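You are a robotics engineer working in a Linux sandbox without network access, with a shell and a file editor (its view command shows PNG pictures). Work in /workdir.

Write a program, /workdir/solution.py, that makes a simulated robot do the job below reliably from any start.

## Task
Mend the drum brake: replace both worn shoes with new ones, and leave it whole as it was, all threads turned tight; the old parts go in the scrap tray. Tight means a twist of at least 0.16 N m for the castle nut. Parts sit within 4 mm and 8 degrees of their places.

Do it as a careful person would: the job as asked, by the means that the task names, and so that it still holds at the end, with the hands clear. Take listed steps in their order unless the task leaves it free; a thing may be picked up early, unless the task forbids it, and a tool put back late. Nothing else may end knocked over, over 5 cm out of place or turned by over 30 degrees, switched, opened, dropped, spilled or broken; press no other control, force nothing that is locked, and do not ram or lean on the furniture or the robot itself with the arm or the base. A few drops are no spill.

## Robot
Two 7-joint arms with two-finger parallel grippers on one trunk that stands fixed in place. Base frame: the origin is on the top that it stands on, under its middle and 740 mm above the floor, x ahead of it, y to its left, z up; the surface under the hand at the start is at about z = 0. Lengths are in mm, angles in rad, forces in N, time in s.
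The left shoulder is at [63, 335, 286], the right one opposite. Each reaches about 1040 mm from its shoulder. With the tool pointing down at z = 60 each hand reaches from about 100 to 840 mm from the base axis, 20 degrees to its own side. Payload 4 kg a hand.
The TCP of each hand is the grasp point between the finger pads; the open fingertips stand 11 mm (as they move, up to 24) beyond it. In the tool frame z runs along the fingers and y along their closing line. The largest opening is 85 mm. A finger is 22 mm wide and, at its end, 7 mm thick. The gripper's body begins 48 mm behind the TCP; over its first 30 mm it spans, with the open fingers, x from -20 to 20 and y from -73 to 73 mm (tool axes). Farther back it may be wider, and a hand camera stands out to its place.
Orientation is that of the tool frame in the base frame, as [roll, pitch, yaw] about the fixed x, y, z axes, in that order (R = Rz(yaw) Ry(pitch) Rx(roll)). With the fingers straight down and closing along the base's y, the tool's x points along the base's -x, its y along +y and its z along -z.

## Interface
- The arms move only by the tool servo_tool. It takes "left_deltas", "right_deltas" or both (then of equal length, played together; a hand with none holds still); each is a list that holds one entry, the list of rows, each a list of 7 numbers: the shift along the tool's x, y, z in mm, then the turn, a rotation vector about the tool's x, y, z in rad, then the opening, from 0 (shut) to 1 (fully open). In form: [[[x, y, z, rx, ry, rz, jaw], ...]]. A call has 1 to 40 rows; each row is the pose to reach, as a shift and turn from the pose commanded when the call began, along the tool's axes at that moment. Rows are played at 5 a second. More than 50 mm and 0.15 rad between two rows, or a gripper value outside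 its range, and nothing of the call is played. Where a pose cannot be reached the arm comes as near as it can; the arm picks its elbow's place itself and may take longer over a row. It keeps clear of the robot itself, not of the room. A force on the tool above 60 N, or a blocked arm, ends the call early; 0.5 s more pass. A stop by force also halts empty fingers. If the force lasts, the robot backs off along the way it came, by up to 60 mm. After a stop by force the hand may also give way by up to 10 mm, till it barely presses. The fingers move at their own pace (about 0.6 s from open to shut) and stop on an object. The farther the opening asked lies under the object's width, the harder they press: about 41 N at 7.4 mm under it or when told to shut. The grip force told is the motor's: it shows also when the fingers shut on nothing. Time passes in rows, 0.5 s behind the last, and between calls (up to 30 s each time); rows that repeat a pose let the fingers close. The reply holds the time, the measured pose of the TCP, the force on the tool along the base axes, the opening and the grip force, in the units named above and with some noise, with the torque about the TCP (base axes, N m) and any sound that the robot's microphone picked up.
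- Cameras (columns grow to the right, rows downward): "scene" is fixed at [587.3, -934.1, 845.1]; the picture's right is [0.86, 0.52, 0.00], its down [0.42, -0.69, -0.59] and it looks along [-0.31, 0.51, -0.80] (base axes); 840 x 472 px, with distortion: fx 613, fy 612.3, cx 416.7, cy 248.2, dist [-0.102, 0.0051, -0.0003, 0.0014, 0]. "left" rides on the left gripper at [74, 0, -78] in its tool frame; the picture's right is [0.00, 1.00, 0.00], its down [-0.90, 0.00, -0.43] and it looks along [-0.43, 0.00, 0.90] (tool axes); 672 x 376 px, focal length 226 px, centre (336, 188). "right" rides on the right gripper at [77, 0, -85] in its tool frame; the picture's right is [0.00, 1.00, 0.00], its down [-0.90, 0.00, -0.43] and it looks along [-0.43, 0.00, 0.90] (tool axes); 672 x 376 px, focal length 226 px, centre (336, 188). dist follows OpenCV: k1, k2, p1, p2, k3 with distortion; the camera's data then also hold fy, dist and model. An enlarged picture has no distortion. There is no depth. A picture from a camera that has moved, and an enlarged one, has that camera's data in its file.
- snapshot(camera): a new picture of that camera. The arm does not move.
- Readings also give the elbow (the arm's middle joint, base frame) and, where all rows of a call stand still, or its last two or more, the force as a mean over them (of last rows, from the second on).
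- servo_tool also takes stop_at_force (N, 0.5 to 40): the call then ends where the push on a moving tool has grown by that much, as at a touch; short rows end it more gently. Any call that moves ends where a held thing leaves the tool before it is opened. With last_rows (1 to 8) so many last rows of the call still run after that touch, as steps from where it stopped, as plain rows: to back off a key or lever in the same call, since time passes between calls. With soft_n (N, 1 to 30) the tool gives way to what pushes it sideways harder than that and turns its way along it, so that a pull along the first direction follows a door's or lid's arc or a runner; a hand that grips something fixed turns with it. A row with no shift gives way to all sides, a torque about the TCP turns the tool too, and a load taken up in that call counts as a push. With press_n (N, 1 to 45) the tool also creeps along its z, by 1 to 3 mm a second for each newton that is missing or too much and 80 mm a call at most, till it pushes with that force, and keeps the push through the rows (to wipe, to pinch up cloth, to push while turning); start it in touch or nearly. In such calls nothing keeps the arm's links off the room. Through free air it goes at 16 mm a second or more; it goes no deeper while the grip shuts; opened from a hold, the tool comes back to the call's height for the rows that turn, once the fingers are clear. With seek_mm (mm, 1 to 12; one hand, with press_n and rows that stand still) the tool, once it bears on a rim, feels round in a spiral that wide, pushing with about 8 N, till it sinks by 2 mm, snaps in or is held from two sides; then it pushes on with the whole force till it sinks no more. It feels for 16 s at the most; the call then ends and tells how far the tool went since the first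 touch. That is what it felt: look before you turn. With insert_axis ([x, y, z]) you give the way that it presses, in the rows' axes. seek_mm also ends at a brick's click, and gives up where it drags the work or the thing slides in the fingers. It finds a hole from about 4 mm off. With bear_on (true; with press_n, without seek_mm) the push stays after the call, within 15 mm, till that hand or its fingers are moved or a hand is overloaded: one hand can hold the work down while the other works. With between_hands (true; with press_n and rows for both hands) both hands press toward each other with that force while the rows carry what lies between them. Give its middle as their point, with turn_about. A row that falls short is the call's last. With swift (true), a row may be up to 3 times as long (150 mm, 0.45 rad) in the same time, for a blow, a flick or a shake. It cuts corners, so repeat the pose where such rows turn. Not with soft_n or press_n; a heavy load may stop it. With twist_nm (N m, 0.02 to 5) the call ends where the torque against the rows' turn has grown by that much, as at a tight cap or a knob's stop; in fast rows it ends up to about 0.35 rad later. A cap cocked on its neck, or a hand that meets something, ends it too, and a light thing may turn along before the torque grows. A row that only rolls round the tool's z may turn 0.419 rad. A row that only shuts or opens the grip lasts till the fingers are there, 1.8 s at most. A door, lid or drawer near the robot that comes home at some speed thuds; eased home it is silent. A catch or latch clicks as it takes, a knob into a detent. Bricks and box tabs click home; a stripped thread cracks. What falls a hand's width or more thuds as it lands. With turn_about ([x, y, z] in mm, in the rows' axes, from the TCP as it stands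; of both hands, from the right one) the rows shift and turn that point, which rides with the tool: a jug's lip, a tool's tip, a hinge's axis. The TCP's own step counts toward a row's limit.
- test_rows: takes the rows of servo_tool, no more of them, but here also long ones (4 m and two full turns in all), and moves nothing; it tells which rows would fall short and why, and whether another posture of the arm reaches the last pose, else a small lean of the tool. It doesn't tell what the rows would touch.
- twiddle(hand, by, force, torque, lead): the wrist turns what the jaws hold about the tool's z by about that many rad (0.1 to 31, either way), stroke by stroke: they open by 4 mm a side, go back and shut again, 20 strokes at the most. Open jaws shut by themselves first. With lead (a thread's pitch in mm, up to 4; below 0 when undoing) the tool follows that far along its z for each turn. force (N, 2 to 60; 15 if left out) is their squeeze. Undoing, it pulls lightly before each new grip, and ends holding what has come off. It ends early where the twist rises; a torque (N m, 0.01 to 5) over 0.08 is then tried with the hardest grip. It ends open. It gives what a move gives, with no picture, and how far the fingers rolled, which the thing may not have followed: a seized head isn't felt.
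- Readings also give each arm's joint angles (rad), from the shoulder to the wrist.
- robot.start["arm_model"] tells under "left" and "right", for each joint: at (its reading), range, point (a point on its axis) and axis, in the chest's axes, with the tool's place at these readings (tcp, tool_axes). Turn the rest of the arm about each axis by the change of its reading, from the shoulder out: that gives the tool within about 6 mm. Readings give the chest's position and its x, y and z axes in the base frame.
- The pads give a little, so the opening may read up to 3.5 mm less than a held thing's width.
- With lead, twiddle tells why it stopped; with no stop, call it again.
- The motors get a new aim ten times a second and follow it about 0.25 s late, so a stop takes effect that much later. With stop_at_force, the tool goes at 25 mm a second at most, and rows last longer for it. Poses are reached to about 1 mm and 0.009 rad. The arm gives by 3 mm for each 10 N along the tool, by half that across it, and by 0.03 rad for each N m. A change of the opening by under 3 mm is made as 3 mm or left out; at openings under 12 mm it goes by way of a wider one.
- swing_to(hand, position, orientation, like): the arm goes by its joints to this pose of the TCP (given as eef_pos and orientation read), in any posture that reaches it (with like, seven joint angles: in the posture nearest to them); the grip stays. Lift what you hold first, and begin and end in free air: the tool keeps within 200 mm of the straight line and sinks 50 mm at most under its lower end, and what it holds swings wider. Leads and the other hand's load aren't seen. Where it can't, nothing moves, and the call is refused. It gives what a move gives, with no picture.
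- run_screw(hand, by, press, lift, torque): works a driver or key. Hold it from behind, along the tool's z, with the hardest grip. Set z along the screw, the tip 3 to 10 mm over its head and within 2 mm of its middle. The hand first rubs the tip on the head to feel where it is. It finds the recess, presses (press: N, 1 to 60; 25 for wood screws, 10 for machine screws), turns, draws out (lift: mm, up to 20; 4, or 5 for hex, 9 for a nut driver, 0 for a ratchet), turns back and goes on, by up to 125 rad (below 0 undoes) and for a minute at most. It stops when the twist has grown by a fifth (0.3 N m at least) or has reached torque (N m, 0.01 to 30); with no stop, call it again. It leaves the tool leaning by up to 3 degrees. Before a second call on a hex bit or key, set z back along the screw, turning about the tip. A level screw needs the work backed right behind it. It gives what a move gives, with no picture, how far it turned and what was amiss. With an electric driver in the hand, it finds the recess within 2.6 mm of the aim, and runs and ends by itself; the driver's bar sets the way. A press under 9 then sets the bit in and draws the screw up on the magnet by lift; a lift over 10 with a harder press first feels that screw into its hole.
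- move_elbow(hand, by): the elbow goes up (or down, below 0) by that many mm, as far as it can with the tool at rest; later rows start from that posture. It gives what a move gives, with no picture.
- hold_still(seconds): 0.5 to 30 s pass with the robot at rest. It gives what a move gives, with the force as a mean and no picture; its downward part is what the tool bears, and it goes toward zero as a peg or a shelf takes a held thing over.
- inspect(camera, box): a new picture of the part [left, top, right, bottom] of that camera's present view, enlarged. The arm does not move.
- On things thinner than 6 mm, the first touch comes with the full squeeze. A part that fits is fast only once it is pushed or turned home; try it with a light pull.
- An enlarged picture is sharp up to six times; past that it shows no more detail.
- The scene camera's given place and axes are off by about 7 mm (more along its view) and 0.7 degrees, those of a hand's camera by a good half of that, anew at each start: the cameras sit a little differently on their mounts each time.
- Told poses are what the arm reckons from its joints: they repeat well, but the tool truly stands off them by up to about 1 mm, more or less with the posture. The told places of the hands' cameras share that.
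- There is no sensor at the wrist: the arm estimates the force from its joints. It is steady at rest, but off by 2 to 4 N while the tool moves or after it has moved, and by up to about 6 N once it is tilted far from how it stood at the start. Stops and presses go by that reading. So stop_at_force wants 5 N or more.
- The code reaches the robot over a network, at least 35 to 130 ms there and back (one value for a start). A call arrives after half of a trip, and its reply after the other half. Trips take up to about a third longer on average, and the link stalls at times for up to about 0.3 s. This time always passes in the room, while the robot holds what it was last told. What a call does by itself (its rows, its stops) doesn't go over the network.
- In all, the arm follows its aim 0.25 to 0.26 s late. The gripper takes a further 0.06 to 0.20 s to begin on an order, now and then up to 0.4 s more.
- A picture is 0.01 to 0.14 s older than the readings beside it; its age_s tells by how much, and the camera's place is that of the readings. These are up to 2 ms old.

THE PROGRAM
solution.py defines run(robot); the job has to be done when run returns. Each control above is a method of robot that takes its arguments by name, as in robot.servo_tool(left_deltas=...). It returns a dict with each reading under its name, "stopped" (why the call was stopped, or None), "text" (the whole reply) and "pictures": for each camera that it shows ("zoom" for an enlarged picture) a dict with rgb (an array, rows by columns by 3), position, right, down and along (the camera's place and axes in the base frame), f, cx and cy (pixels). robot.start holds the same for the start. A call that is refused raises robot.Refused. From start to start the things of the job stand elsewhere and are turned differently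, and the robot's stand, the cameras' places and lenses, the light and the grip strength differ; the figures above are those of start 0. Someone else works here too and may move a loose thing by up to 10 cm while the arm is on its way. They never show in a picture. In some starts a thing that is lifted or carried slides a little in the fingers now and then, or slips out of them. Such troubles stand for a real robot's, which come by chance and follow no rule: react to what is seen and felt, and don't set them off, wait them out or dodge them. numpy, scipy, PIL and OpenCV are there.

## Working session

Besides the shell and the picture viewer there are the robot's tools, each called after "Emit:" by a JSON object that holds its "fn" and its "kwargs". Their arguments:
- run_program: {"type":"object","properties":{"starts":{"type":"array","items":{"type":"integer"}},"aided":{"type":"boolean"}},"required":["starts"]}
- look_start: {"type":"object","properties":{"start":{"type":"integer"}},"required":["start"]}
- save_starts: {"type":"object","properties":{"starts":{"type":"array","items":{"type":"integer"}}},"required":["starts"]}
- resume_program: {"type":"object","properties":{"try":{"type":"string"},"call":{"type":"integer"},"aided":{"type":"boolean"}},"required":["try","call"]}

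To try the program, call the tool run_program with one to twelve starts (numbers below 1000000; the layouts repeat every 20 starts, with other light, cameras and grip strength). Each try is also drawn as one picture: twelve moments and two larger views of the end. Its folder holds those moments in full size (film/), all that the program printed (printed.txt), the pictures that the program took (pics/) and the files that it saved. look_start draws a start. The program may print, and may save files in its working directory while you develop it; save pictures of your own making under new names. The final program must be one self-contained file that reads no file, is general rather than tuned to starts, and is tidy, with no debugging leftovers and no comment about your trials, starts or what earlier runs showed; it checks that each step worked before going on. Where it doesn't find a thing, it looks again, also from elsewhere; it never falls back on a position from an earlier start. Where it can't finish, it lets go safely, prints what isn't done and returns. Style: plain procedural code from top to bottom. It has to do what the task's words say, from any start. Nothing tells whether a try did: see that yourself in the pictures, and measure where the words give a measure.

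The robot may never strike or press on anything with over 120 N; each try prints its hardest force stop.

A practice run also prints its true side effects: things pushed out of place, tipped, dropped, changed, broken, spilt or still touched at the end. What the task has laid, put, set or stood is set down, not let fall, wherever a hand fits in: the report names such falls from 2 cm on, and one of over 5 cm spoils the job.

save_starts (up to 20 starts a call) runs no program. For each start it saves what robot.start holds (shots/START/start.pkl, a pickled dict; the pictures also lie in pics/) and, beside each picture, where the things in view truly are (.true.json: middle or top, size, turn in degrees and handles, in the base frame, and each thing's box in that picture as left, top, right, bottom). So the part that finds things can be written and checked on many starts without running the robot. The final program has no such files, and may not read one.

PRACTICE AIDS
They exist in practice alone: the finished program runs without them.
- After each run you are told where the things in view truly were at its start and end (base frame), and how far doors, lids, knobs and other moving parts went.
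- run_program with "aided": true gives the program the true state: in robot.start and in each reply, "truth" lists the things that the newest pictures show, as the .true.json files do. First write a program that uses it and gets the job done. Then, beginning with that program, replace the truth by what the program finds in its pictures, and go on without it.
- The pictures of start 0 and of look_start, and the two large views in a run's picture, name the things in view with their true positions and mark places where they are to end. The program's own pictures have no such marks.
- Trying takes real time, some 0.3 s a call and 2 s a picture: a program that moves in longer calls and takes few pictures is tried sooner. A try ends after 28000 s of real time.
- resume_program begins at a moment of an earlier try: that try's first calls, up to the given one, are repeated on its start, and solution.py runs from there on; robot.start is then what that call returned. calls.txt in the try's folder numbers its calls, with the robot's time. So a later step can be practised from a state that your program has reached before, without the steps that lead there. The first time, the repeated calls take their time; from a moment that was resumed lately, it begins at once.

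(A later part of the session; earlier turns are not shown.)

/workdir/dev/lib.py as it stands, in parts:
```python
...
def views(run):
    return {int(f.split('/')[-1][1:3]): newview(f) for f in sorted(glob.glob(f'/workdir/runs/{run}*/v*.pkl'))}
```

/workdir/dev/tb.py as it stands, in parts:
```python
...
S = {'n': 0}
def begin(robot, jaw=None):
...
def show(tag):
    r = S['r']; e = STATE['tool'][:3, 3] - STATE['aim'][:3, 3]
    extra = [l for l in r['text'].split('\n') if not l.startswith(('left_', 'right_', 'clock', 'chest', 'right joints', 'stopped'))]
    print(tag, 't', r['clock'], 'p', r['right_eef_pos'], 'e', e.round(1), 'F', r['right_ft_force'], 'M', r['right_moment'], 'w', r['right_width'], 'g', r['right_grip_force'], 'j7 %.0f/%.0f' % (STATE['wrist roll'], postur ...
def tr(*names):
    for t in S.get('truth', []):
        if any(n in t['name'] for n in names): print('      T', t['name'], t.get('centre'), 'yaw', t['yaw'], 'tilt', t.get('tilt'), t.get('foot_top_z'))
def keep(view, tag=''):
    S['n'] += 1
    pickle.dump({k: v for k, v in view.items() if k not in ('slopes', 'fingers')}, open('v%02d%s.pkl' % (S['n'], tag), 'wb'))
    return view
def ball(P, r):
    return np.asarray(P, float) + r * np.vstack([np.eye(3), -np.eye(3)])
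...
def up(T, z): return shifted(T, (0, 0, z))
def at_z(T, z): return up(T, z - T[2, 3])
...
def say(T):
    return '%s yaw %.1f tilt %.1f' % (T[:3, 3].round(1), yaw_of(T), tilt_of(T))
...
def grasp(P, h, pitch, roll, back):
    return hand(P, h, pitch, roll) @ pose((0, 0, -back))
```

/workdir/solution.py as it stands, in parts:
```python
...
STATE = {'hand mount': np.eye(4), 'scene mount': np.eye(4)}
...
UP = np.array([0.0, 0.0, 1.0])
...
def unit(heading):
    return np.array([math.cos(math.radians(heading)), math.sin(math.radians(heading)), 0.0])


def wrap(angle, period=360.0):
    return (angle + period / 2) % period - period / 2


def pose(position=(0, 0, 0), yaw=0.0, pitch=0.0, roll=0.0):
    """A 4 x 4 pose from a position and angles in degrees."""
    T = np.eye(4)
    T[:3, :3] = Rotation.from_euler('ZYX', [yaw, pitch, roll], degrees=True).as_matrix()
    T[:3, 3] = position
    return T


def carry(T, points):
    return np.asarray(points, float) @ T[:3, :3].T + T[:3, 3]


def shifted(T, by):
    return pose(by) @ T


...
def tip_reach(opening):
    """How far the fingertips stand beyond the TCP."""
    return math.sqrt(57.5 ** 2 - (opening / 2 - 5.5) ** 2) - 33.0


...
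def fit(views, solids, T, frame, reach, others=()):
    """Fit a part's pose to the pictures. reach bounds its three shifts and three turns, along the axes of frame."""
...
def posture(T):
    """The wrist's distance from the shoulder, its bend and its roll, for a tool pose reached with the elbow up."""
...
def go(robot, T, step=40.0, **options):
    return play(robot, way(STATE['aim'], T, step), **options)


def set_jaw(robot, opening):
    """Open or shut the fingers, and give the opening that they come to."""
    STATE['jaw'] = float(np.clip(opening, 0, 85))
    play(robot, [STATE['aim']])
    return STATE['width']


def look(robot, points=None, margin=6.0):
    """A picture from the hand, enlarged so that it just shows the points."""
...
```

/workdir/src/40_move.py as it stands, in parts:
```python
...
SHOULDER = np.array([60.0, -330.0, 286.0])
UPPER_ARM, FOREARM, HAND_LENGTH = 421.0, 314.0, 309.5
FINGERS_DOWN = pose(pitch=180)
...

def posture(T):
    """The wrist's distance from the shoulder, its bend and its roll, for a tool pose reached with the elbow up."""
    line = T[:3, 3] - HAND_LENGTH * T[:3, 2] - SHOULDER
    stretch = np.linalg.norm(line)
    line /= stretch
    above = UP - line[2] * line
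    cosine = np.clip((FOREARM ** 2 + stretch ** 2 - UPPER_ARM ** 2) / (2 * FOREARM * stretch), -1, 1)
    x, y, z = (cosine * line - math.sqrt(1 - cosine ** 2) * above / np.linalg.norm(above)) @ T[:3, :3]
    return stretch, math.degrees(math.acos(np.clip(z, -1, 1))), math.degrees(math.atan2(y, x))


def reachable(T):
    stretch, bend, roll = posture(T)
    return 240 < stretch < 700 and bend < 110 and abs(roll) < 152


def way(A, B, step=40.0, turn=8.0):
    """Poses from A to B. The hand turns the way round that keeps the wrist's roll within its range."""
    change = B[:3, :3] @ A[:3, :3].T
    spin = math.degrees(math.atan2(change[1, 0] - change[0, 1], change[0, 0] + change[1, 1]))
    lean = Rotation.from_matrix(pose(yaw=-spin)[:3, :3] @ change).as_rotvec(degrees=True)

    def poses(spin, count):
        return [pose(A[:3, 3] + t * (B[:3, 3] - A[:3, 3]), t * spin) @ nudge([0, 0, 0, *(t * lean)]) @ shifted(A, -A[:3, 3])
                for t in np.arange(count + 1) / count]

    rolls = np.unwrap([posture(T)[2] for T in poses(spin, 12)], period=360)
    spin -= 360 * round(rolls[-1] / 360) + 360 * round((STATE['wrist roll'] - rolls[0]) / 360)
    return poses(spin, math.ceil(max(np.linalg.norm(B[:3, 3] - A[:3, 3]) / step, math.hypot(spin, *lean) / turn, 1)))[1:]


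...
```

View /workdir/tmp/a.png

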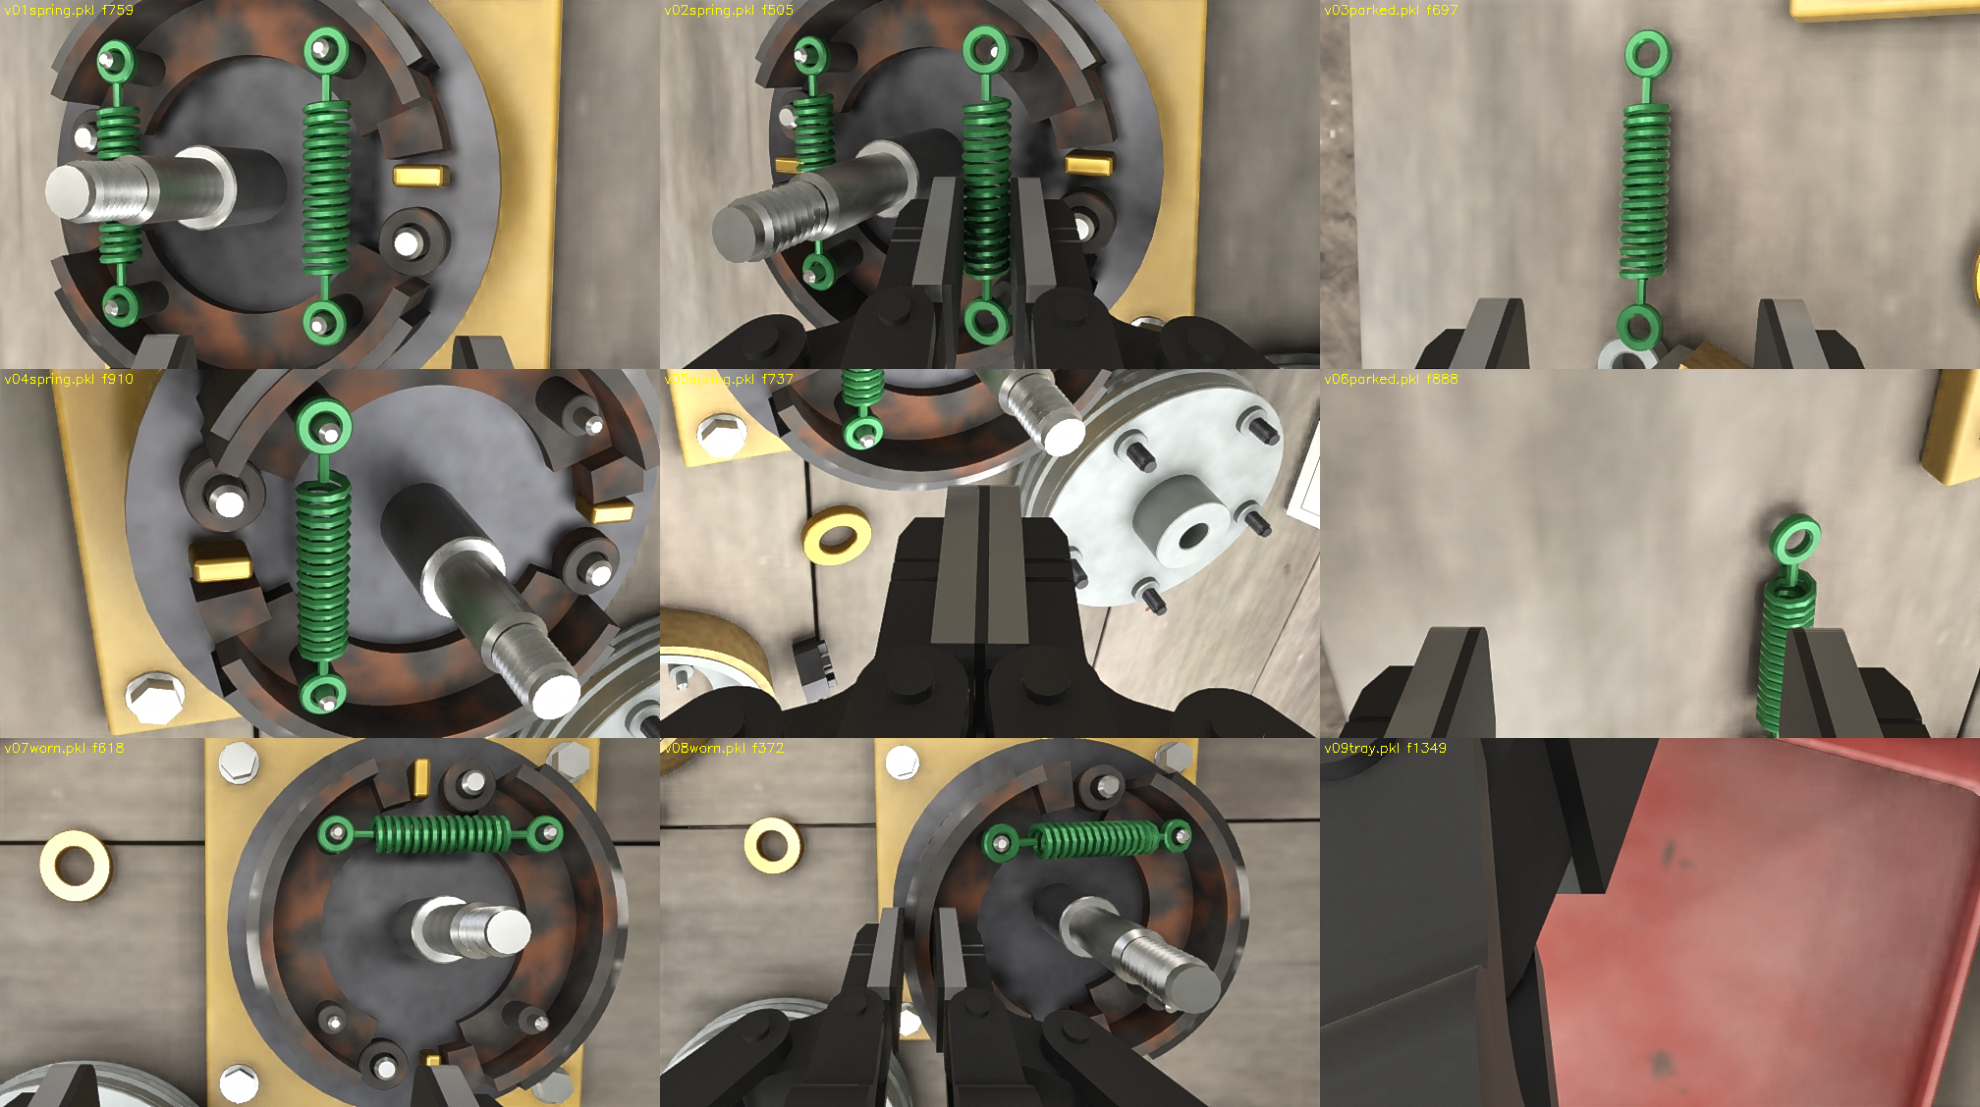

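```bash
cd /workdir
cat > dev/f3.py <<'E'
def shoes_of():
    return [pose((*t['centre'][:2], 0), t['yaw']) @ pose((-33.2, -0.7, 0)) for t in S['truth'] if t['name'].startswith('new') and t['tilt'] < 5]
def run(robot):
    begin(robot, 60); R = robot
    S['truth'] = robot.start['truth']
    sh = shoes_of(); C = [t['centre'] for t in S['truth'] if 'drum' in t['name']][0]
    leaf = [t['centre'] for t in S['truth'] if 'leaflet' in t['name']][0]
    T = max(sh, key=lambda T: np.linalg.norm(carry(T, (57, 0, 0))[:2] - C[:2]) + 0.3 * np.linalg.norm(carry(T, (57, 0, 0))[:2] - leaf[:2]))
    def near(T):
        c = shoes_of()
        if not c: return None
        return min(c, key=lambda U: np.linalg.norm(carry(U, (40, 0, 0)) - carry(T, (40, 0, 0))))
    go(R, at_z(STATE['aim'], 200))
    for n in range(12):
        G = min((grasp((57.3, 0, 12), h, 0, 0, tip_reach(9)) for h in (90, 270)), key=lambda G: abs(posture(T @ G)[2]))
        STATE['jaw'] = 30; go(R, up(T @ G, 100 if n == 0 else 50))
        for again in range(2):
            look(R); U = near(T)
            if U is None: print('lost', S['truth']); return
            d = np.linalg.norm(carry(U, (57, 0, 0)) - carry(T, (57, 0, 0)))
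            if d > 3: print(n, 'MOVED', round(d), say(U))
            T = U; go(R, up(T @ G, 25))
            if n: break
        s = go(R, T @ G, 8, stop_at_force=8)
        if s: show('early'); go(R, up(STATE['aim'], 40)); continue
        if set_jaw(R, 0) < 5: show('missed'); set_jaw(R, 30); go(R, up(STATE['aim'], 40)); continue
        t0 = S['r']['clock']; H = (25, 60, 110)[n % 3]; out = unit(-45) * 80
        path = [up(T @ G, H), shifted(up(T @ G, H), out), up(T @ G, H), up(T @ G, 6)]
        lost = False
        for k, W in enumerate(path):
            s = go(R, W)
            if s or STATE['width'] < 5:
                print(n, 'H', H, 'leg', k, 'dt %.1f' % (S['r']['clock'] - t0), 'dz %.0f' % (STATE['tool'][2, 3] - (T @ G)[2, 3]), S['r']['stopped'], [l for l in S['r']['text'].split('\n') if 'sound' in l], 'w', STATE['width']); lost = True; break
        look(R)
        if lost:
            tr('new'); STATE['jaw'] = 30; go(R, at_z(STATE['aim'], 150)); look(R); T = near(STATE['tool'] @ np.linalg.inv(G))
            continue
        c = min((t for t in S['truth'] if t['name'].startswith('new')), key=lambda t: np.linalg.norm(np.array(t['centre']) - STATE['tool'][:3, 3]))
        d = carry(np.linalg.inv(STATE['tool'] @ np.linalg.inv(G)), c['centre']) - (33.2, 0.7, 13.7)
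        if np.abs(d).max() > 1.4 or c['tilt'] > 1: print(n, 'H', H, 'SLID', d.round(1), 'tilt', c['tilt'], 'w', STATE['width'])
        go(R, up(T @ G, -4), 4, stop_at_force=6); set_jaw(R, 30)
    print('done', S['r']['clock'], 'grip', S['r']['right_grip_force'])
    go(R, up(STATE['aim'], 100))
E
cat src/*.py dev/tb.py dev/f3.py > solution.py
```

```text
(no output)
```

Emit:
{"fn": "run_program", "kwargs": {"starts": [0,1,2,3,5,6,8,9,10,12,14,17], "aided": true}}

```text
start 0: the program ran to its end; ended at 160 s after 148 calls; force stops 0; side effects: none; picture: runs/015_start0/film.png
truly, at the start (base frame, mm): new brake shoe middle [514.0, -534.0, 14.0], turned -74.0 degrees; new brake shoe middle [381.0, -604.0, 14.0], turned 57.0 degrees; brake drum middle [297.0, -396.0, 74.0], turned -45.0 degrees; thick brass washer middle [297.0, -396.0, 104.0], turned -45.0 degrees; castle nut middle [297.0, -396.0, 114.0], turned -45.0 degrees; scrap tray top [159.0, -138.0, 4.0], turned -45.0 degrees; leaflet middle [519.0, -147.0, 133.0], turned -41.0 degrees
truly, at the end (base frame, mm): new brake shoe middle [530.0, -532.0, 14.0], turned -81.0 degrees; new brake shoe middle [381.0, -604.0, 14.0], turned 57.0 degrees; brake drum middle [297.0, -396.0, 74.0], turned -45.0 degrees; thick brass washer middle [297.0, -396.0, 104.0], turned -45.0 degrees; castle nut middle [297.0, -396.0, 114.0], turned -45.0 degrees; scrap tray top [159.0, -138.0, 4.0], turned -45.0 degrees; cork friction disc middle [658.0, -665.0, 28.0], turned -22.0 degrees; cork friction disc middle [552.0, -771.0, 28.0], turned -36.0 degrees; leaflet middle [519.0, -147.0, 133.0], turned -41.0 degrees; cork friction disc middle [757.0, -764.0, 28.0], turned -50.0 degrees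; splined clutch hub middle [880.0, -809.0, 22.0], turned -45.0 degrees
2 H 110 leg 2 dt 3.8 dz 110 stopped in row 4 (right hand): the held thing left the tool; the commanded pose is now the measured one [] w 0.0
      T new brake shoe [527.0, -524.0, 14.0] yaw -85.0 tilt 0 [0.0, 27.0]
      T new brake shoe [381.0, -604.0, 14.0] yaw 57.0 tilt 0 [0.0, 27.0]
4 H 60 SLID [ 1.4 -0.4 -0.3] tilt 0 w 10.4
done 158.6 grip 0.0

start 1: the program ran to its end; ended at 171 s after 147 calls; force stops 0; side effects: none; picture: runs/015_start1/film.png
truly, at the start (base frame, mm): new brake shoe middle [454.0, -645.0, 14.0], turned 134.0 degrees; new brake shoe middle [538.0, -549.0, 14.0], turned -129.0 degrees; brake drum middle [368.0, -467.0, 74.0], turned -45.0 degrees; thick brass washer middle [368.0, -467.0, 104.0], turned -45.0 degrees; castle nut middle [368.0, -467.0, 114.0], turned -45.0 degrees; scrap tray top [230.0, -209.0, 4.0], turned -45.0 degrees; leaflet middle [653.0, -310.0, 133.0], turned -60.0 degrees
truly, at the end (base frame, mm): new brake shoe middle [475.0, -655.0, 14.0], turned 166.0 degrees; new brake shoe middle [538.0, -549.0, 14.0], turned -129.0 degrees; brake drum middle [368.0, -467.0, 74.0], turned -45.0 degrees; thick brass washer middle [368.0, -467.0, 104.0], turned -45.0 degrees; castle nut middle [368.0, -467.0, 114.0], turned -45.0 degrees; scrap tray top [230.0, -209.0, 4.0], turned -45.0 degrees; cork friction disc middle [622.0, -841.0, 28.0], turned -36.0 degrees; cork friction disc middle [728.0, -735.0, 28.0], turned -22.0 degrees; leaflet middle [653.0, -310.0, 133.0], turned -60.0 degrees; black spring plate middle [721.0, -940.0, 28.0], turned -37.0 degrees; cork friction disc middle [827.0, -834.0, 28.0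], turned -50.0 degrees
0 H 25 SLID [ 1.4 -0.4  0.3] tilt 0 w 10.6
1 H 60 leg 0 dt 1.4 dz 60 stopped in row 3 (right hand): the held thing left the tool; the commanded pose is now the measured one [] w 0.0
      T new brake shoe [482.0, -659.0, 14.0] yaw 159.0 tilt 0 [0.0, 27.0]
      T new brake shoe [538.0, -549.0, 14.0] yaw -129.0 tilt 0 [0.0, 27.0]
3 H 25 SLID [ 1.5 -0.9  0.8] tilt 0 w 10.6
done 169.2 grip 0.1

start 2: the program ran to its end; ended at 165 s after 145 calls; force stops 0; side effects: none; picture: runs/015_start2/film.png
truly, at the start (base frame, mm): new brake shoe middle [272.0, -531.0, 14.0], turned 80.0 degrees; new brake shoe middle [433.0, -507.0, 14.0], turned 26.0 degrees; brake drum middle [297.0, -396.0, 74.0], turned -45.0 degrees; thick brass washer middle [297.0, -396.0, 104.0], turned -45.0 degrees; castle nut middle [297.0, -396.0, 114.0], turned -45.0 degrees; scrap tray top [159.0, -138.0, 4.0], turned -45.0 degrees; leaflet middle [495.0, -94.0, 133.0], turned -48.0 degrees
truly, at the end (base frame, mm): new brake shoe middle [272.0, -531.0, 14.0], turned 80.0 degrees; new brake shoe middle [492.0, -561.0, 14.0], turned 38.0 degrees; brake drum middle [297.0, -396.0, 74.0], turned -45.0 degrees; thick brass washer middle [297.0, -396.0, 104.0], turned -45.0 degrees; castle nut middle [297.0, -396.0, 114.0], turned -45.0 degrees; scrap tray top [159.0, -138.0, 4.0], turned -45.0 degrees; cork friction disc middle [658.0, -665.0, 28.0], turned -22.0 degrees; cork friction disc middle [552.0, -771.0, 28.0], turned -36.0 degrees; leaflet middle [495.0, -94.0, 133.0], turned -48.0 degrees; cork friction disc middle [757.0, -764.0, 28.0], turned -50.0 degrees; black spring plate middle [651.0, -870.0, 28.0], turned -37.0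 degrees
0 H 25 leg 1 dt 2.0 dz 25 stopped in row 3 (right hand): the held thing left the tool; the commanded pose is now the measured one [] w 0.0
      T new brake shoe [272.0, -531.0, 14.0] yaw 80.0 tilt 0 [0.0, 27.0]
      T new brake shoe [479.0, -558.0, 14.0] yaw 36.0 tilt 0 [0.0, 27.0]
3 H 25 leg 0 dt 1.2 dz 26 stopped in row 2 (right hand): the held thing left the tool; the commanded pose is now the measured one [] w 0.0
      T new brake shoe [272.0, -531.0, 14.0] yaw 80.0 tilt 0 [0.0, 27.0]
      T new brake shoe [479.0, -559.0, 14.0] yaw 37.0 tilt 0 [0.0, 27.0]
5 MOVED 5 [ 454.9 -580.1    0. ] yaw 34.0 tilt 0.0
7 H 60 SLID [ 1.5 -0.2  0.3] tilt 0 w 10.4
done 163.9 grip 0.0

start 3: the program ran to its end; ended at 171 s after 148 calls; force stops 0; side effects: none; picture: runs/015_start3/film.png
truly, at the start (base frame, mm): new brake shoe middle [454.0, -372.0, 14.0], turned 55.0 degrees; new brake shoe middle [339.0, -619.0, 14.0], turned 31.0 degrees; brake drum middle [297.0, -396.0, 74.0], turned -45.0 degrees; thick brass washer middle [297.0, -396.0, 104.0], turned -45.0 degrees; castle nut middle [297.0, -396.0, 114.0], turned -45.0 degrees; scrap tray top [159.0, -138.0, 4.0], turned -45.0 degrees; leaflet middle [585.0, -196.0, 133.0], turned -42.0 degrees; cork friction disc middle [552.0, -771.0, 28.0], turned -36.0 degrees; cork friction disc middle [658.0, -665.0, 28.0], turned -22.0 degrees
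truly, at the end (base frame, mm): new brake shoe middle [454.0, -372.0, 14.0], turned 55.0 degrees; new brake shoe middle [349.0, -616.0, 14.0], turned 43.0 degrees; brake drum middle [297.0, -396.0, 74.0], turned -45.0 degrees; thick brass washer middle [297.0, -396.0, 104.0], turned -45.0 degrees; castle nut middle [297.0, -396.0, 114.0], turned -45.0 degrees; cork friction disc middle [552.0, -771.0, 28.0], turned -36.0 degrees; cork friction disc middle [658.0, -665.0, 28.0], turned -22.0 degrees; leaflet middle [585.0, -196.0, 133.0], turned -42.0 degrees; cork friction disc middle [757.0, -764.0, 28.0], turned -50.0 degrees
done 169.4 grip 0.1

start 5: the program ran to its end; ended at 196 s after 152 calls; force stops 0; side effects: none; picture: runs/015_start5/film.png
truly, at the start (base frame, mm): new brake shoe middle [422.0, -544.0, 14.0], turned 136.0 degrees; new brake shoe middle [642.0, -478.0, 14.0], turned 163.0 degrees; brake drum middle [297.0, -396.0, 74.0], turned -45.0 degrees; thick brass washer middle [297.0, -396.0, 104.0], turned -45.0 degrees; castle nut middle [297.0, -396.0, 114.0], turned -45.0 degrees; scrap tray top [159.0, -138.0, 4.0], turned -45.0 degrees; leaflet middle [520.0, -175.0, 133.0], turned -54.0 degrees; cork friction disc middle [658.0, -665.0, 28.0], turned -22.0 degrees; scrap tray middle [159.0, -138.0, 18.0], turned -45.0 degrees; cork friction disc middle [552.0, -771.0, 28.0], turned -36.0 degrees
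truly, at the end (base frame, mm): new brake shoe middle [422.0, -544.0, 14.0], turned 136.0 degrees; new brake shoe middle [637.0, -475.0, 14.0], turned 167.0 degrees; brake drum middle [297.0, -396.0, 74.0], turned -45.0 degrees; thick brass washer middle [297.0, -396.0, 104.0], turned -45.0 degrees; castle nut middle [297.0, -396.0, 114.0], turned -45.0 degrees; scrap tray top [159.0, -138.0, 4.0], turned -45.0 degrees; cork friction disc middle [658.0, -665.0, 28.0], turned -22.0 degrees; leaflet middle [520.0, -175.0, 133.0], turned -54.0 degrees; cork friction disc middle [552.0, -771.0, 28.0], turned -36.0 degrees; cork friction disc middle [757.0, -764.0, 28.0], turned -50.0 degrees; scrap tray middle [159.0, -138.0, 18.0], turned -45.0 degrees; splined clutch hub middle [880.0, -809.0, 22.0], turned -45.0 degrees
0 H 25 SLID [ 1.6 -0.2  0.3] tilt 1 w 10.2
5 H 110 SLID [ 1.5 -0.2 -0.4] tilt 1 w 10.2
10 H 60 SLID [ 1.4 -0.5 -0.6] tilt 0 w 10.2
done 194.4 grip 0.1

start 6: the program ran to its end; ended at 151 s after 137 calls; force stops 0; side effects: none; picture: runs/015_start6/film.png
truly, at the start (base frame, mm): new brake shoe middle [284.0, -545.0, 14.0], turned 26.0 degrees; new brake shoe middle [456.0, -394.0, 14.0], turned -144.0 degrees; brake drum middle [262.0, -361.0, 74.0], turned -45.0 degrees; thick brass washer middle [262.0, -361.0, 104.0], turned -45.0 degrees; castle nut middle [262.0, -361.0, 114.0], turned -45.0 degrees; scrap tray top [124.0, -103.0, 4.0], turned -45.0 degrees; leaflet middle [553.0, -177.0, 133.0], turned -39.0 degrees; cork friction disc middle [516.0, -735.0, 28.0], turned -36.0 degrees
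truly, at the end (base frame, mm): new brake shoe middle [381.0, -637.0, 14.0], turned 36.0 degrees; new brake shoe middle [456.0, -394.0, 14.0], turned -144.0 degrees; brake drum middle [262.0, -361.0, 74.0], turned -45.0 degrees; thick brass washer middle [262.0, -361.0, 104.0], turned -45.0 degrees; castle nut middle [262.0, -361.0, 114.0], turned -45.0 degrees; scrap tray top [124.0, -103.0, 4.0], turned -45.0 degrees; cork friction disc middle [516.0, -735.0, 28.0], turned -36.0 degrees; cork friction disc middle [622.0, -629.0, 28.0], turned -22.0 degrees; leaflet middle [553.0, -177.0, 133.0], turned -39.0 degrees; cork friction disc middle [721.0, -728.0, 28.0], turned -50.0 degrees
0 MOVED 62 [ 300.7 -597.6    0. ] yaw 23.0 tilt 0.0
early t 9.9 p [353.7, -575.3, 42.7] e [0. 0. 0.] F [-1.9, -0.8, 1.3] M [0.47, -0.05, -0.3] w 30.4 g 0.1 j7 -25/-27 stopped in row 5 (right hand): the force on the tool changed 
1 MOVED 28 [ 323.  -616.1    0. ] yaw 24.0 tilt 0.0
1 H 60 leg 0 dt 1.0 dz 61 stopped in row 3 (right hand): the held thing left the tool; the commanded pose is now the measured one [] w 0.0
      T new brake shoe [348.0, -609.0, 14.0] yaw 28.0 tilt 0 [0.0, 27.0]
      T new brake shoe [456.0, -394.0, 14.0] yaw -144.0 tilt 0 [0.0, 27.0]
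3 H 25 leg 2 dt 3.6 dz 26 stopped in row 4 (right hand): the held thing left the tool; the commanded pose is now the measured one [] w 0.0
      T new brake shoe [370.0, -638.0, 14.0] yaw 30.0 tilt 0 [0.0, 27.0]
      T new brake shoe [456.0, -394.0, 14.0] yaw -144.0 tilt 0 [0.0, 27.0]
4 H 60 SLID [ 1.4 -0.6  0. ] tilt 0 w 10.4
6 H 25 SLID [1.6 0.1 0. ] tilt 1 w 10.4
8 H 110 SLID [ 1.5 -0.1 -0.1] tilt 0 w 10.4
9 H 25 SLID [1.  0.6 0.8] tilt 2 w 10.9
done 149.6 grip 0.0

start 8: the program ran to its end; ended at 162 s after 149 calls; force stops 0; side effects: none; picture: runs/015_start8/film.png
truly, at the start (base frame, mm): new brake shoe middle [472.0, -549.0, 14.0], turned -69.0 degrees; new brake shoe middle [311.0, -573.0, 14.0], turned 60.0 degrees; brake drum middle [332.0, -431.0, 74.0], turned -45.0 degrees; thick brass washer middle [332.0, -431.0, 104.0], turned -45.0 degrees; castle nut middle [332.0, -431.0, 114.0], turned -45.0 degrees; scrap tray top [194.0, -173.0, 4.0], turned -45.0 degrees; leaflet middle [554.0, -230.0, 133.0], turned -42.0 degrees
truly, at the end (base frame, mm): new brake shoe middle [474.0, -561.0, 14.0], turned -62.0 degrees; new brake shoe middle [311.0, -573.0, 14.0], turned 60.0 degrees; brake drum middle [332.0, -431.0, 74.0], turned -45.0 degrees; thick brass washer middle [332.0, -431.0, 104.0], turned -45.0 degrees; castle nut middle [332.0, -431.0, 114.0], turned -45.0 degrees; scrap tray top [194.0, -173.0, 4.0], turned -45.0 degrees; cork friction disc middle [693.0, -700.0, 28.0], turned -22.0 degrees; cork friction disc middle [587.0, -806.0, 28.0], turned -36.0 degrees; leaflet middle [554.0, -230.0, 133.0], turned -42.0 degrees; cork friction disc middle [792.0, -799.0, 28.0], turned -50.0 degrees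; black spring plate middle [686.0, -905.0, 28.0], turned -37.0 degrees
done 161.1 grip 0.1

start 9: the program ran to its end; ended at 166 s after 149 calls; force stops 0; side effects: none; picture: runs/015_start9/film.png
truly, at the start (base frame, mm): new brake shoe middle [300.0, -542.0, 14.0], turned -88.0 degrees; new brake shoe middle [399.0, -647.0, 14.0], turned 128.0 degrees; brake drum middle [297.0, -396.0, 74.0], turned -45.0 degrees; thick brass washer middle [297.0, -396.0, 104.0], turned -45.0 degrees; castle nut middle [297.0, -396.0, 114.0], turned -45.0 degrees; scrap tray top [159.0, -138.0, 4.0], turned -45.0 degrees; leaflet middle [429.0, -89.0, 133.0], turned -40.0 degrees; cork friction disc middle [552.0, -771.0, 28.0], turned -36.0 degrees; cork friction disc middle [658.0, -665.0, 28.0], turned -22.0 degrees
truly, at the end (base frame, mm): new brake shoe middle [300.0, -542.0, 14.0], turned -88.0 degrees; new brake shoe middle [397.0, -640.0, 14.0], turned 135.0 degrees; brake drum middle [297.0, -396.0, 74.0], turned -45.0 degrees; thick brass washer middle [297.0, -396.0, 104.0], turned -45.0 degrees; castle nut middle [297.0, -396.0, 114.0], turned -45.0 degrees; cork friction disc middle [552.0, -771.0, 28.0], turned -36.0 degrees; cork friction disc middle [658.0, -665.0, 28.0], turned -22.0 degrees; leaflet middle [429.0, -89.0, 133.0], turned -40.0 degrees; black spring plate middle [651.0, -870.0, 28.0], turned -37.0 degrees; cork friction disc middle [757.0, -764.0, 28.0], turned -50.0 degrees
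3 H 25 SLID [1.4 0.1 0.1] tilt 0 w 10.4
4 H 60 SLID [ 1.6 -0.1 -0.8] tilt 0 w 10.4
9 H 25 SLID [1.4 0.1 0.3] tilt 0 w 10.4
done 164.7 grip 0.1

start 10: the program ran to its end; ended at 176 s after 149 calls; force stops 0; side effects: none; picture: runs/015_start10/film.png
truly, at the start (base frame, mm): new brake shoe middle [496.0, -508.0, 14.0], turned -35.0 degrees; new brake shoe middle [329.0, -576.0, 14.0], turned 116.0 degrees; brake drum middle [297.0, -396.0, 74.0], turned -45.0 degrees; thick brass washer middle [297.0, -396.0, 104.0], turned -45.0 degrees; castle nut middle [297.0, -396.0, 114.0], turned -45.0 degrees; scrap tray top [159.0, -138.0, 4.0], turned -45.0 degrees; leaflet middle [507.0, -121.0, 133.0], turned -49.0 degrees
truly, at the end (base frame, mm): new brake shoe middle [511.0, -520.0, 14.0], turned -26.0 degrees; new brake shoe middle [329.0, -576.0, 14.0], turned 116.0 degrees; brake drum middle [297.0, -396.0, 74.0], turned -45.0 degrees; thick brass washer middle [297.0, -396.0, 104.0], turned -45.0 degrees; castle nut middle [297.0, -396.0, 114.0], turned -45.0 degrees; scrap tray top [159.0, -138.0, 4.0], turned -45.0 degrees; cork friction disc middle [658.0, -665.0, 28.0], turned -22.0 degrees; cork friction disc middle [552.0, -771.0, 28.0], turned -36.0 degrees; leaflet middle [507.0, -121.0, 133.0], turned -49.0 degrees; cork friction disc middle [757.0, -764.0, 28.0], turned -50.0 degrees; black spring plate middle [651.0, -870.0, 28.0], turned -37.0 degrees
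2 H 110 SLID [ 1.5 -0.6  0.5] tilt 0 w 10.4
9 H 25 SLID [ 1.7 -0.7 -0.5] tilt 0 w 10.4
10 H 60 SLID [ 1.6 -0.9  0.1] tilt 0 w 10.4
11 H 110 SLID [ 1.4 -0.7 -0.5] tilt 0 w 10.4
done 174.4 grip 0.1

start 12: the program ran to its end; ended at 166 s after 149 calls; force stops 0; side effects: none; picture: runs/015_start12/film.png
truly, at the start (base frame, mm): new brake shoe middle [453.0, -449.0, 14.0], turned 143.0 degrees; new brake shoe middle [364.0, -568.0, 14.0], turned -59.0 degrees; brake drum middle [297.0, -396.0, 74.0], turned -45.0 degrees; thick brass washer middle [297.0, -396.0, 104.0], turned -45.0 degrees; castle nut middle [297.0, -396.0, 114.0], turned -45.0 degrees; scrap tray top [159.0, -138.0, 4.0], turned -45.0 degrees; leaflet middle [511.0, -137.0, 133.0], turned -49.0 degrees
truly, at the end (base frame, mm): new brake shoe middle [453.0, -449.0, 14.0], turned 143.0 degrees; new brake shoe middle [367.0, -578.0, 14.0], turned -46.0 degrees; brake drum middle [297.0, -396.0, 74.0], turned -45.0 degrees; thick brass washer middle [297.0, -396.0, 104.0], turned -45.0 degrees; castle nut middle [297.0, -396.0, 114.0], turned -45.0 degrees; scrap tray top [159.0, -138.0, 4.0], turned -45.0 degrees; leaflet middle [511.0, -137.0, 133.0], turned -49.0 degrees; cork friction disc middle [552.0, -771.0, 28.0], turned -36.0 degrees; cork friction disc middle [658.0, -665.0, 28.0], turned -22.0 degrees; cork friction disc middle [757.0, -764.0, 28.0], turned -50.0 degrees
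done 165.0 grip 0.1

start 14: the program ran to its end; ended at 164 s after 146 calls; force stops 0; side effects: none; picture: runs/015_start14/film.png
truly, at the start (base frame, mm): new brake shoe middle [521.0, -630.0, 14.0], turned 124.0 degrees; new brake shoe middle [307.0, -601.0, 14.0], turned -159.0 degrees; brake drum middle [368.0, -467.0, 74.0], turned -45.0 degrees; thick brass washer middle [368.0, -467.0, 104.0], turned -45.0 degrees; castle nut middle [368.0, -467.0, 114.0], turned -45.0 degrees; scrap tray top [230.0, -209.0, 4.0], turned -45.0 degrees; leaflet middle [622.0, -243.0, 133.0], turned -48.0 degrees; scrap tray middle [230.0, -209.0, 18.0], turned -45.0 degrees
truly, at the end (base frame, mm): new brake shoe middle [534.0, -636.0, 14.0], turned 140.0 degrees; new brake shoe middle [307.0, -601.0, 14.0], turned -159.0 degrees; brake drum middle [368.0, -467.0, 74.0], turned -45.0 degrees; thick brass washer middle [368.0, -467.0, 104.0], turned -45.0 degrees; castle nut middle [368.0, -467.0, 114.0], turned -45.0 degrees; scrap tray top [230.0, -209.0, 4.0], turned -45.0 degrees; cork friction disc middle [728.0, -735.0, 28.0], turned -22.0 degrees; cork friction disc middle [622.0, -841.0, 28.0], turned -36.0 degrees; leaflet middle [622.0, -243.0, 133.0], turned -48.0 degrees; black spring plate middle [721.0, -940.0, 28.0], turned -37.0 degrees; scrap tray middle [230.0, -209.0, 18.0], turned -45.0 degrees
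0 H 25 SLID [ 1.6 -0.6 -0.2] tilt 0 w 10.5
2 H 110 leg 0 dt 1.6 dz 110 stopped in row 4 (right hand): the held thing left the tool; the commanded pose is now the measured one [] w 0.0
      T new brake shoe [534.0, -648.0, 14.0] yaw 127.0 tilt 0 [0.0, 27.0]
      T new brake shoe [307.0, -601.0, 14.0] yaw -159.0 tilt 0 [0.0, 27.0]
4 H 60 SLID [ 1.5 -0.8 -0.1] tilt 0 w 10.8
done 162.5 grip 0.1

start 17: the program ran to its end; ended at 179 s after 149 calls; force stops 0; side effects: none; picture: runs/015_start17/film.png
truly, at the start (base frame, mm): new brake shoe middle [353.0, -561.0, 14.0], turned 165.0 degrees; new brake shoe middle [492.0, -437.0, 14.0], turned -46.0 degrees; brake drum middle [297.0, -396.0, 74.0], turned -45.0 degrees; thick brass washer middle [297.0, -396.0, 104.0], turned -45.0 degrees; castle nut middle [297.0, -396.0, 114.0], turned -45.0 degrees; scrap tray top [159.0, -138.0, 4.0], turned -45.0 degrees; leaflet middle [443.0, -52.0, 133.0], turned -53.0 degrees; cork friction disc middle [552.0, -771.0, 28.0], turned -36.0 degrees; cork friction disc middle [658.0, -665.0, 28.0], turned -22.0 degrees; scrap tray middle [159.0, -138.0, 18.0], turned -45.0 degrees
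truly, at the end (base frame, mm): new brake shoe middle [353.0, -561.0, 14.0], turned 165.0 degrees; new brake shoe middle [508.0, -448.0, 14.0], turned -56.0 degrees; brake drum middle [297.0, -396.0, 74.0], turned -45.0 degrees; thick brass washer middle [297.0, -396.0, 104.0], turned -45.0 degrees; castle nut middle [297.0, -396.0, 114.0], turned -45.0 degrees; scrap tray top [159.0, -138.0, 4.0], turned -45.0 degrees; leaflet middle [443.0, -52.0, 133.0], turned -53.0 degrees; cork friction disc middle [658.0, -665.0, 28.0], turned -22.0 degrees; cork friction disc middle [552.0, -771.0, 28.0], turned -36.0 degrees; cork friction disc middle [757.0, -764.0, 28.0], turned -50.0 degrees; scrap tray middle [159.0, -138.0, 18.0], turned -45.0 degrees; black spring plate middle [651.0, -870.0, 28.0], turned -37.0 degrees
0 H 25 SLID [1.7 0.4 0. ] tilt 0 w 10.2
1 H 60 SLID [1.5 0.8 0.4] tilt 0 w 10.2
2 H 110 SLID [1.8 0.3 0.3] tilt 0 w 10.2
3 H 25 SLID [ 1.5  0.3 -0.8] tilt 1 w 10.2
6 H 25 SLID [ 1.  -1.1 -1.6] tilt 0 w 10.2
8 H 110 SLID [ 1.5  0.3 -0.2] tilt 0 w 10.2
9 H 25 SLID [2.  0.2 0.3] tilt 0 w 10.2
10 H 60 SLID [ 1.5 -0.2 -0.6] tilt 0 w 10.2
done 177.8 grip 0.0
```

```bash
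cd /workdir
python3 - <<'E'
s=open('src/40_move.py').read()
a=s.index('def posture(T):'); b=s.index('def way(')
s=s[:a]+'''def posture(T):
    """The wrist's distance from the shoulder, and how far the hand is twisted from facing the arm's foot."""
    wrist = T[:3, 3] - HAND_LENGTH * T[:3, 2] - SHOULDER
    heading = spin_between(FINGERS_DOWN, T)
    return np.linalg.norm(wrist), wrap(heading - math.degrees(math.atan2(wrist[1], wrist[0])) - 180)


def spin_between(A, B):
    """The part of the turn from A to B that is about the vertical."""
    change = B[:3, :3] @ A[:3, :3].T
    return math.degrees(math.atan2(change[1, 0] - change[0, 1], change[0, 0] + change[1, 1]))


def upright(position, twist):
    """The tool's pose with the fingers straight down and the hand twisted by that much."""
    x, y = position[:2] - SHOULDER[:2]
    return pose(position, math.degrees(math.atan2(y, x)) + 180 + twist) @ FINGERS_DOWN


'''+s[b:]
s=s.replace("""    change = B[:3, :3] @ A[:3, :3].T
    spin = math.degrees(math.atan2(change[1, 0] - change[0, 1], change[0, 0] + change[1, 1]))
    lean = Rotation.from_matrix(pose(yaw=-spin)[:3, :3] @ change).as_rotvec(degrees=True)
""","""    spin = spin_between(A, B)
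    lean = Rotation.from_matrix(pose(yaw=-spin)[:3, :3] @ B[:3, :3] @ A[:3, :3].T).as_rotvec(degrees=True)
""").replace("posture(T)[2]","posture(T)[1]").replace("UPPER_ARM, FOREARM, HAND_LENGTH = 421.0, 314.0, 309.5","HAND_LENGTH = 309.5")
open('src/40_move.py','w').write(s)
s=open('dev/tb.py').read().replace("posture(STATE['tool'])[2]","posture(STATE['tool'])[1]")
open('dev/tb.py','w').write(s)
E
cat > dev/f4.py <<'E'
def run(robot):
    begin(robot, 85); R = robot
    C = np.array([t['centre'] for t in robot.start['truth'] if 'drum' in t['name']][0]) * [1, 1, 0] + np.random.default_rng(int(robot.start['right_eef_pos'][0])).normal(0, 8, 3) * [1, 1, 0]
    for tw in (-135, -45, 45, 135):
        go(R, upright(C + 300 * UP, tw)); keep(look(R), 'wide')
    for tw in (135, 45, -45, -135):
        go(R, upright(C + 170 * UP, tw) @ pose((-20, 0, 0))); keep(look(R, ball(C + 70 * UP, 75)), 'near')
    if abs(STATE['wrist roll'] + 135) > 30: show('odd')
E
cat src/*.py dev/tb.py dev/f4.py > solution.py
```

```text
(no output)
```

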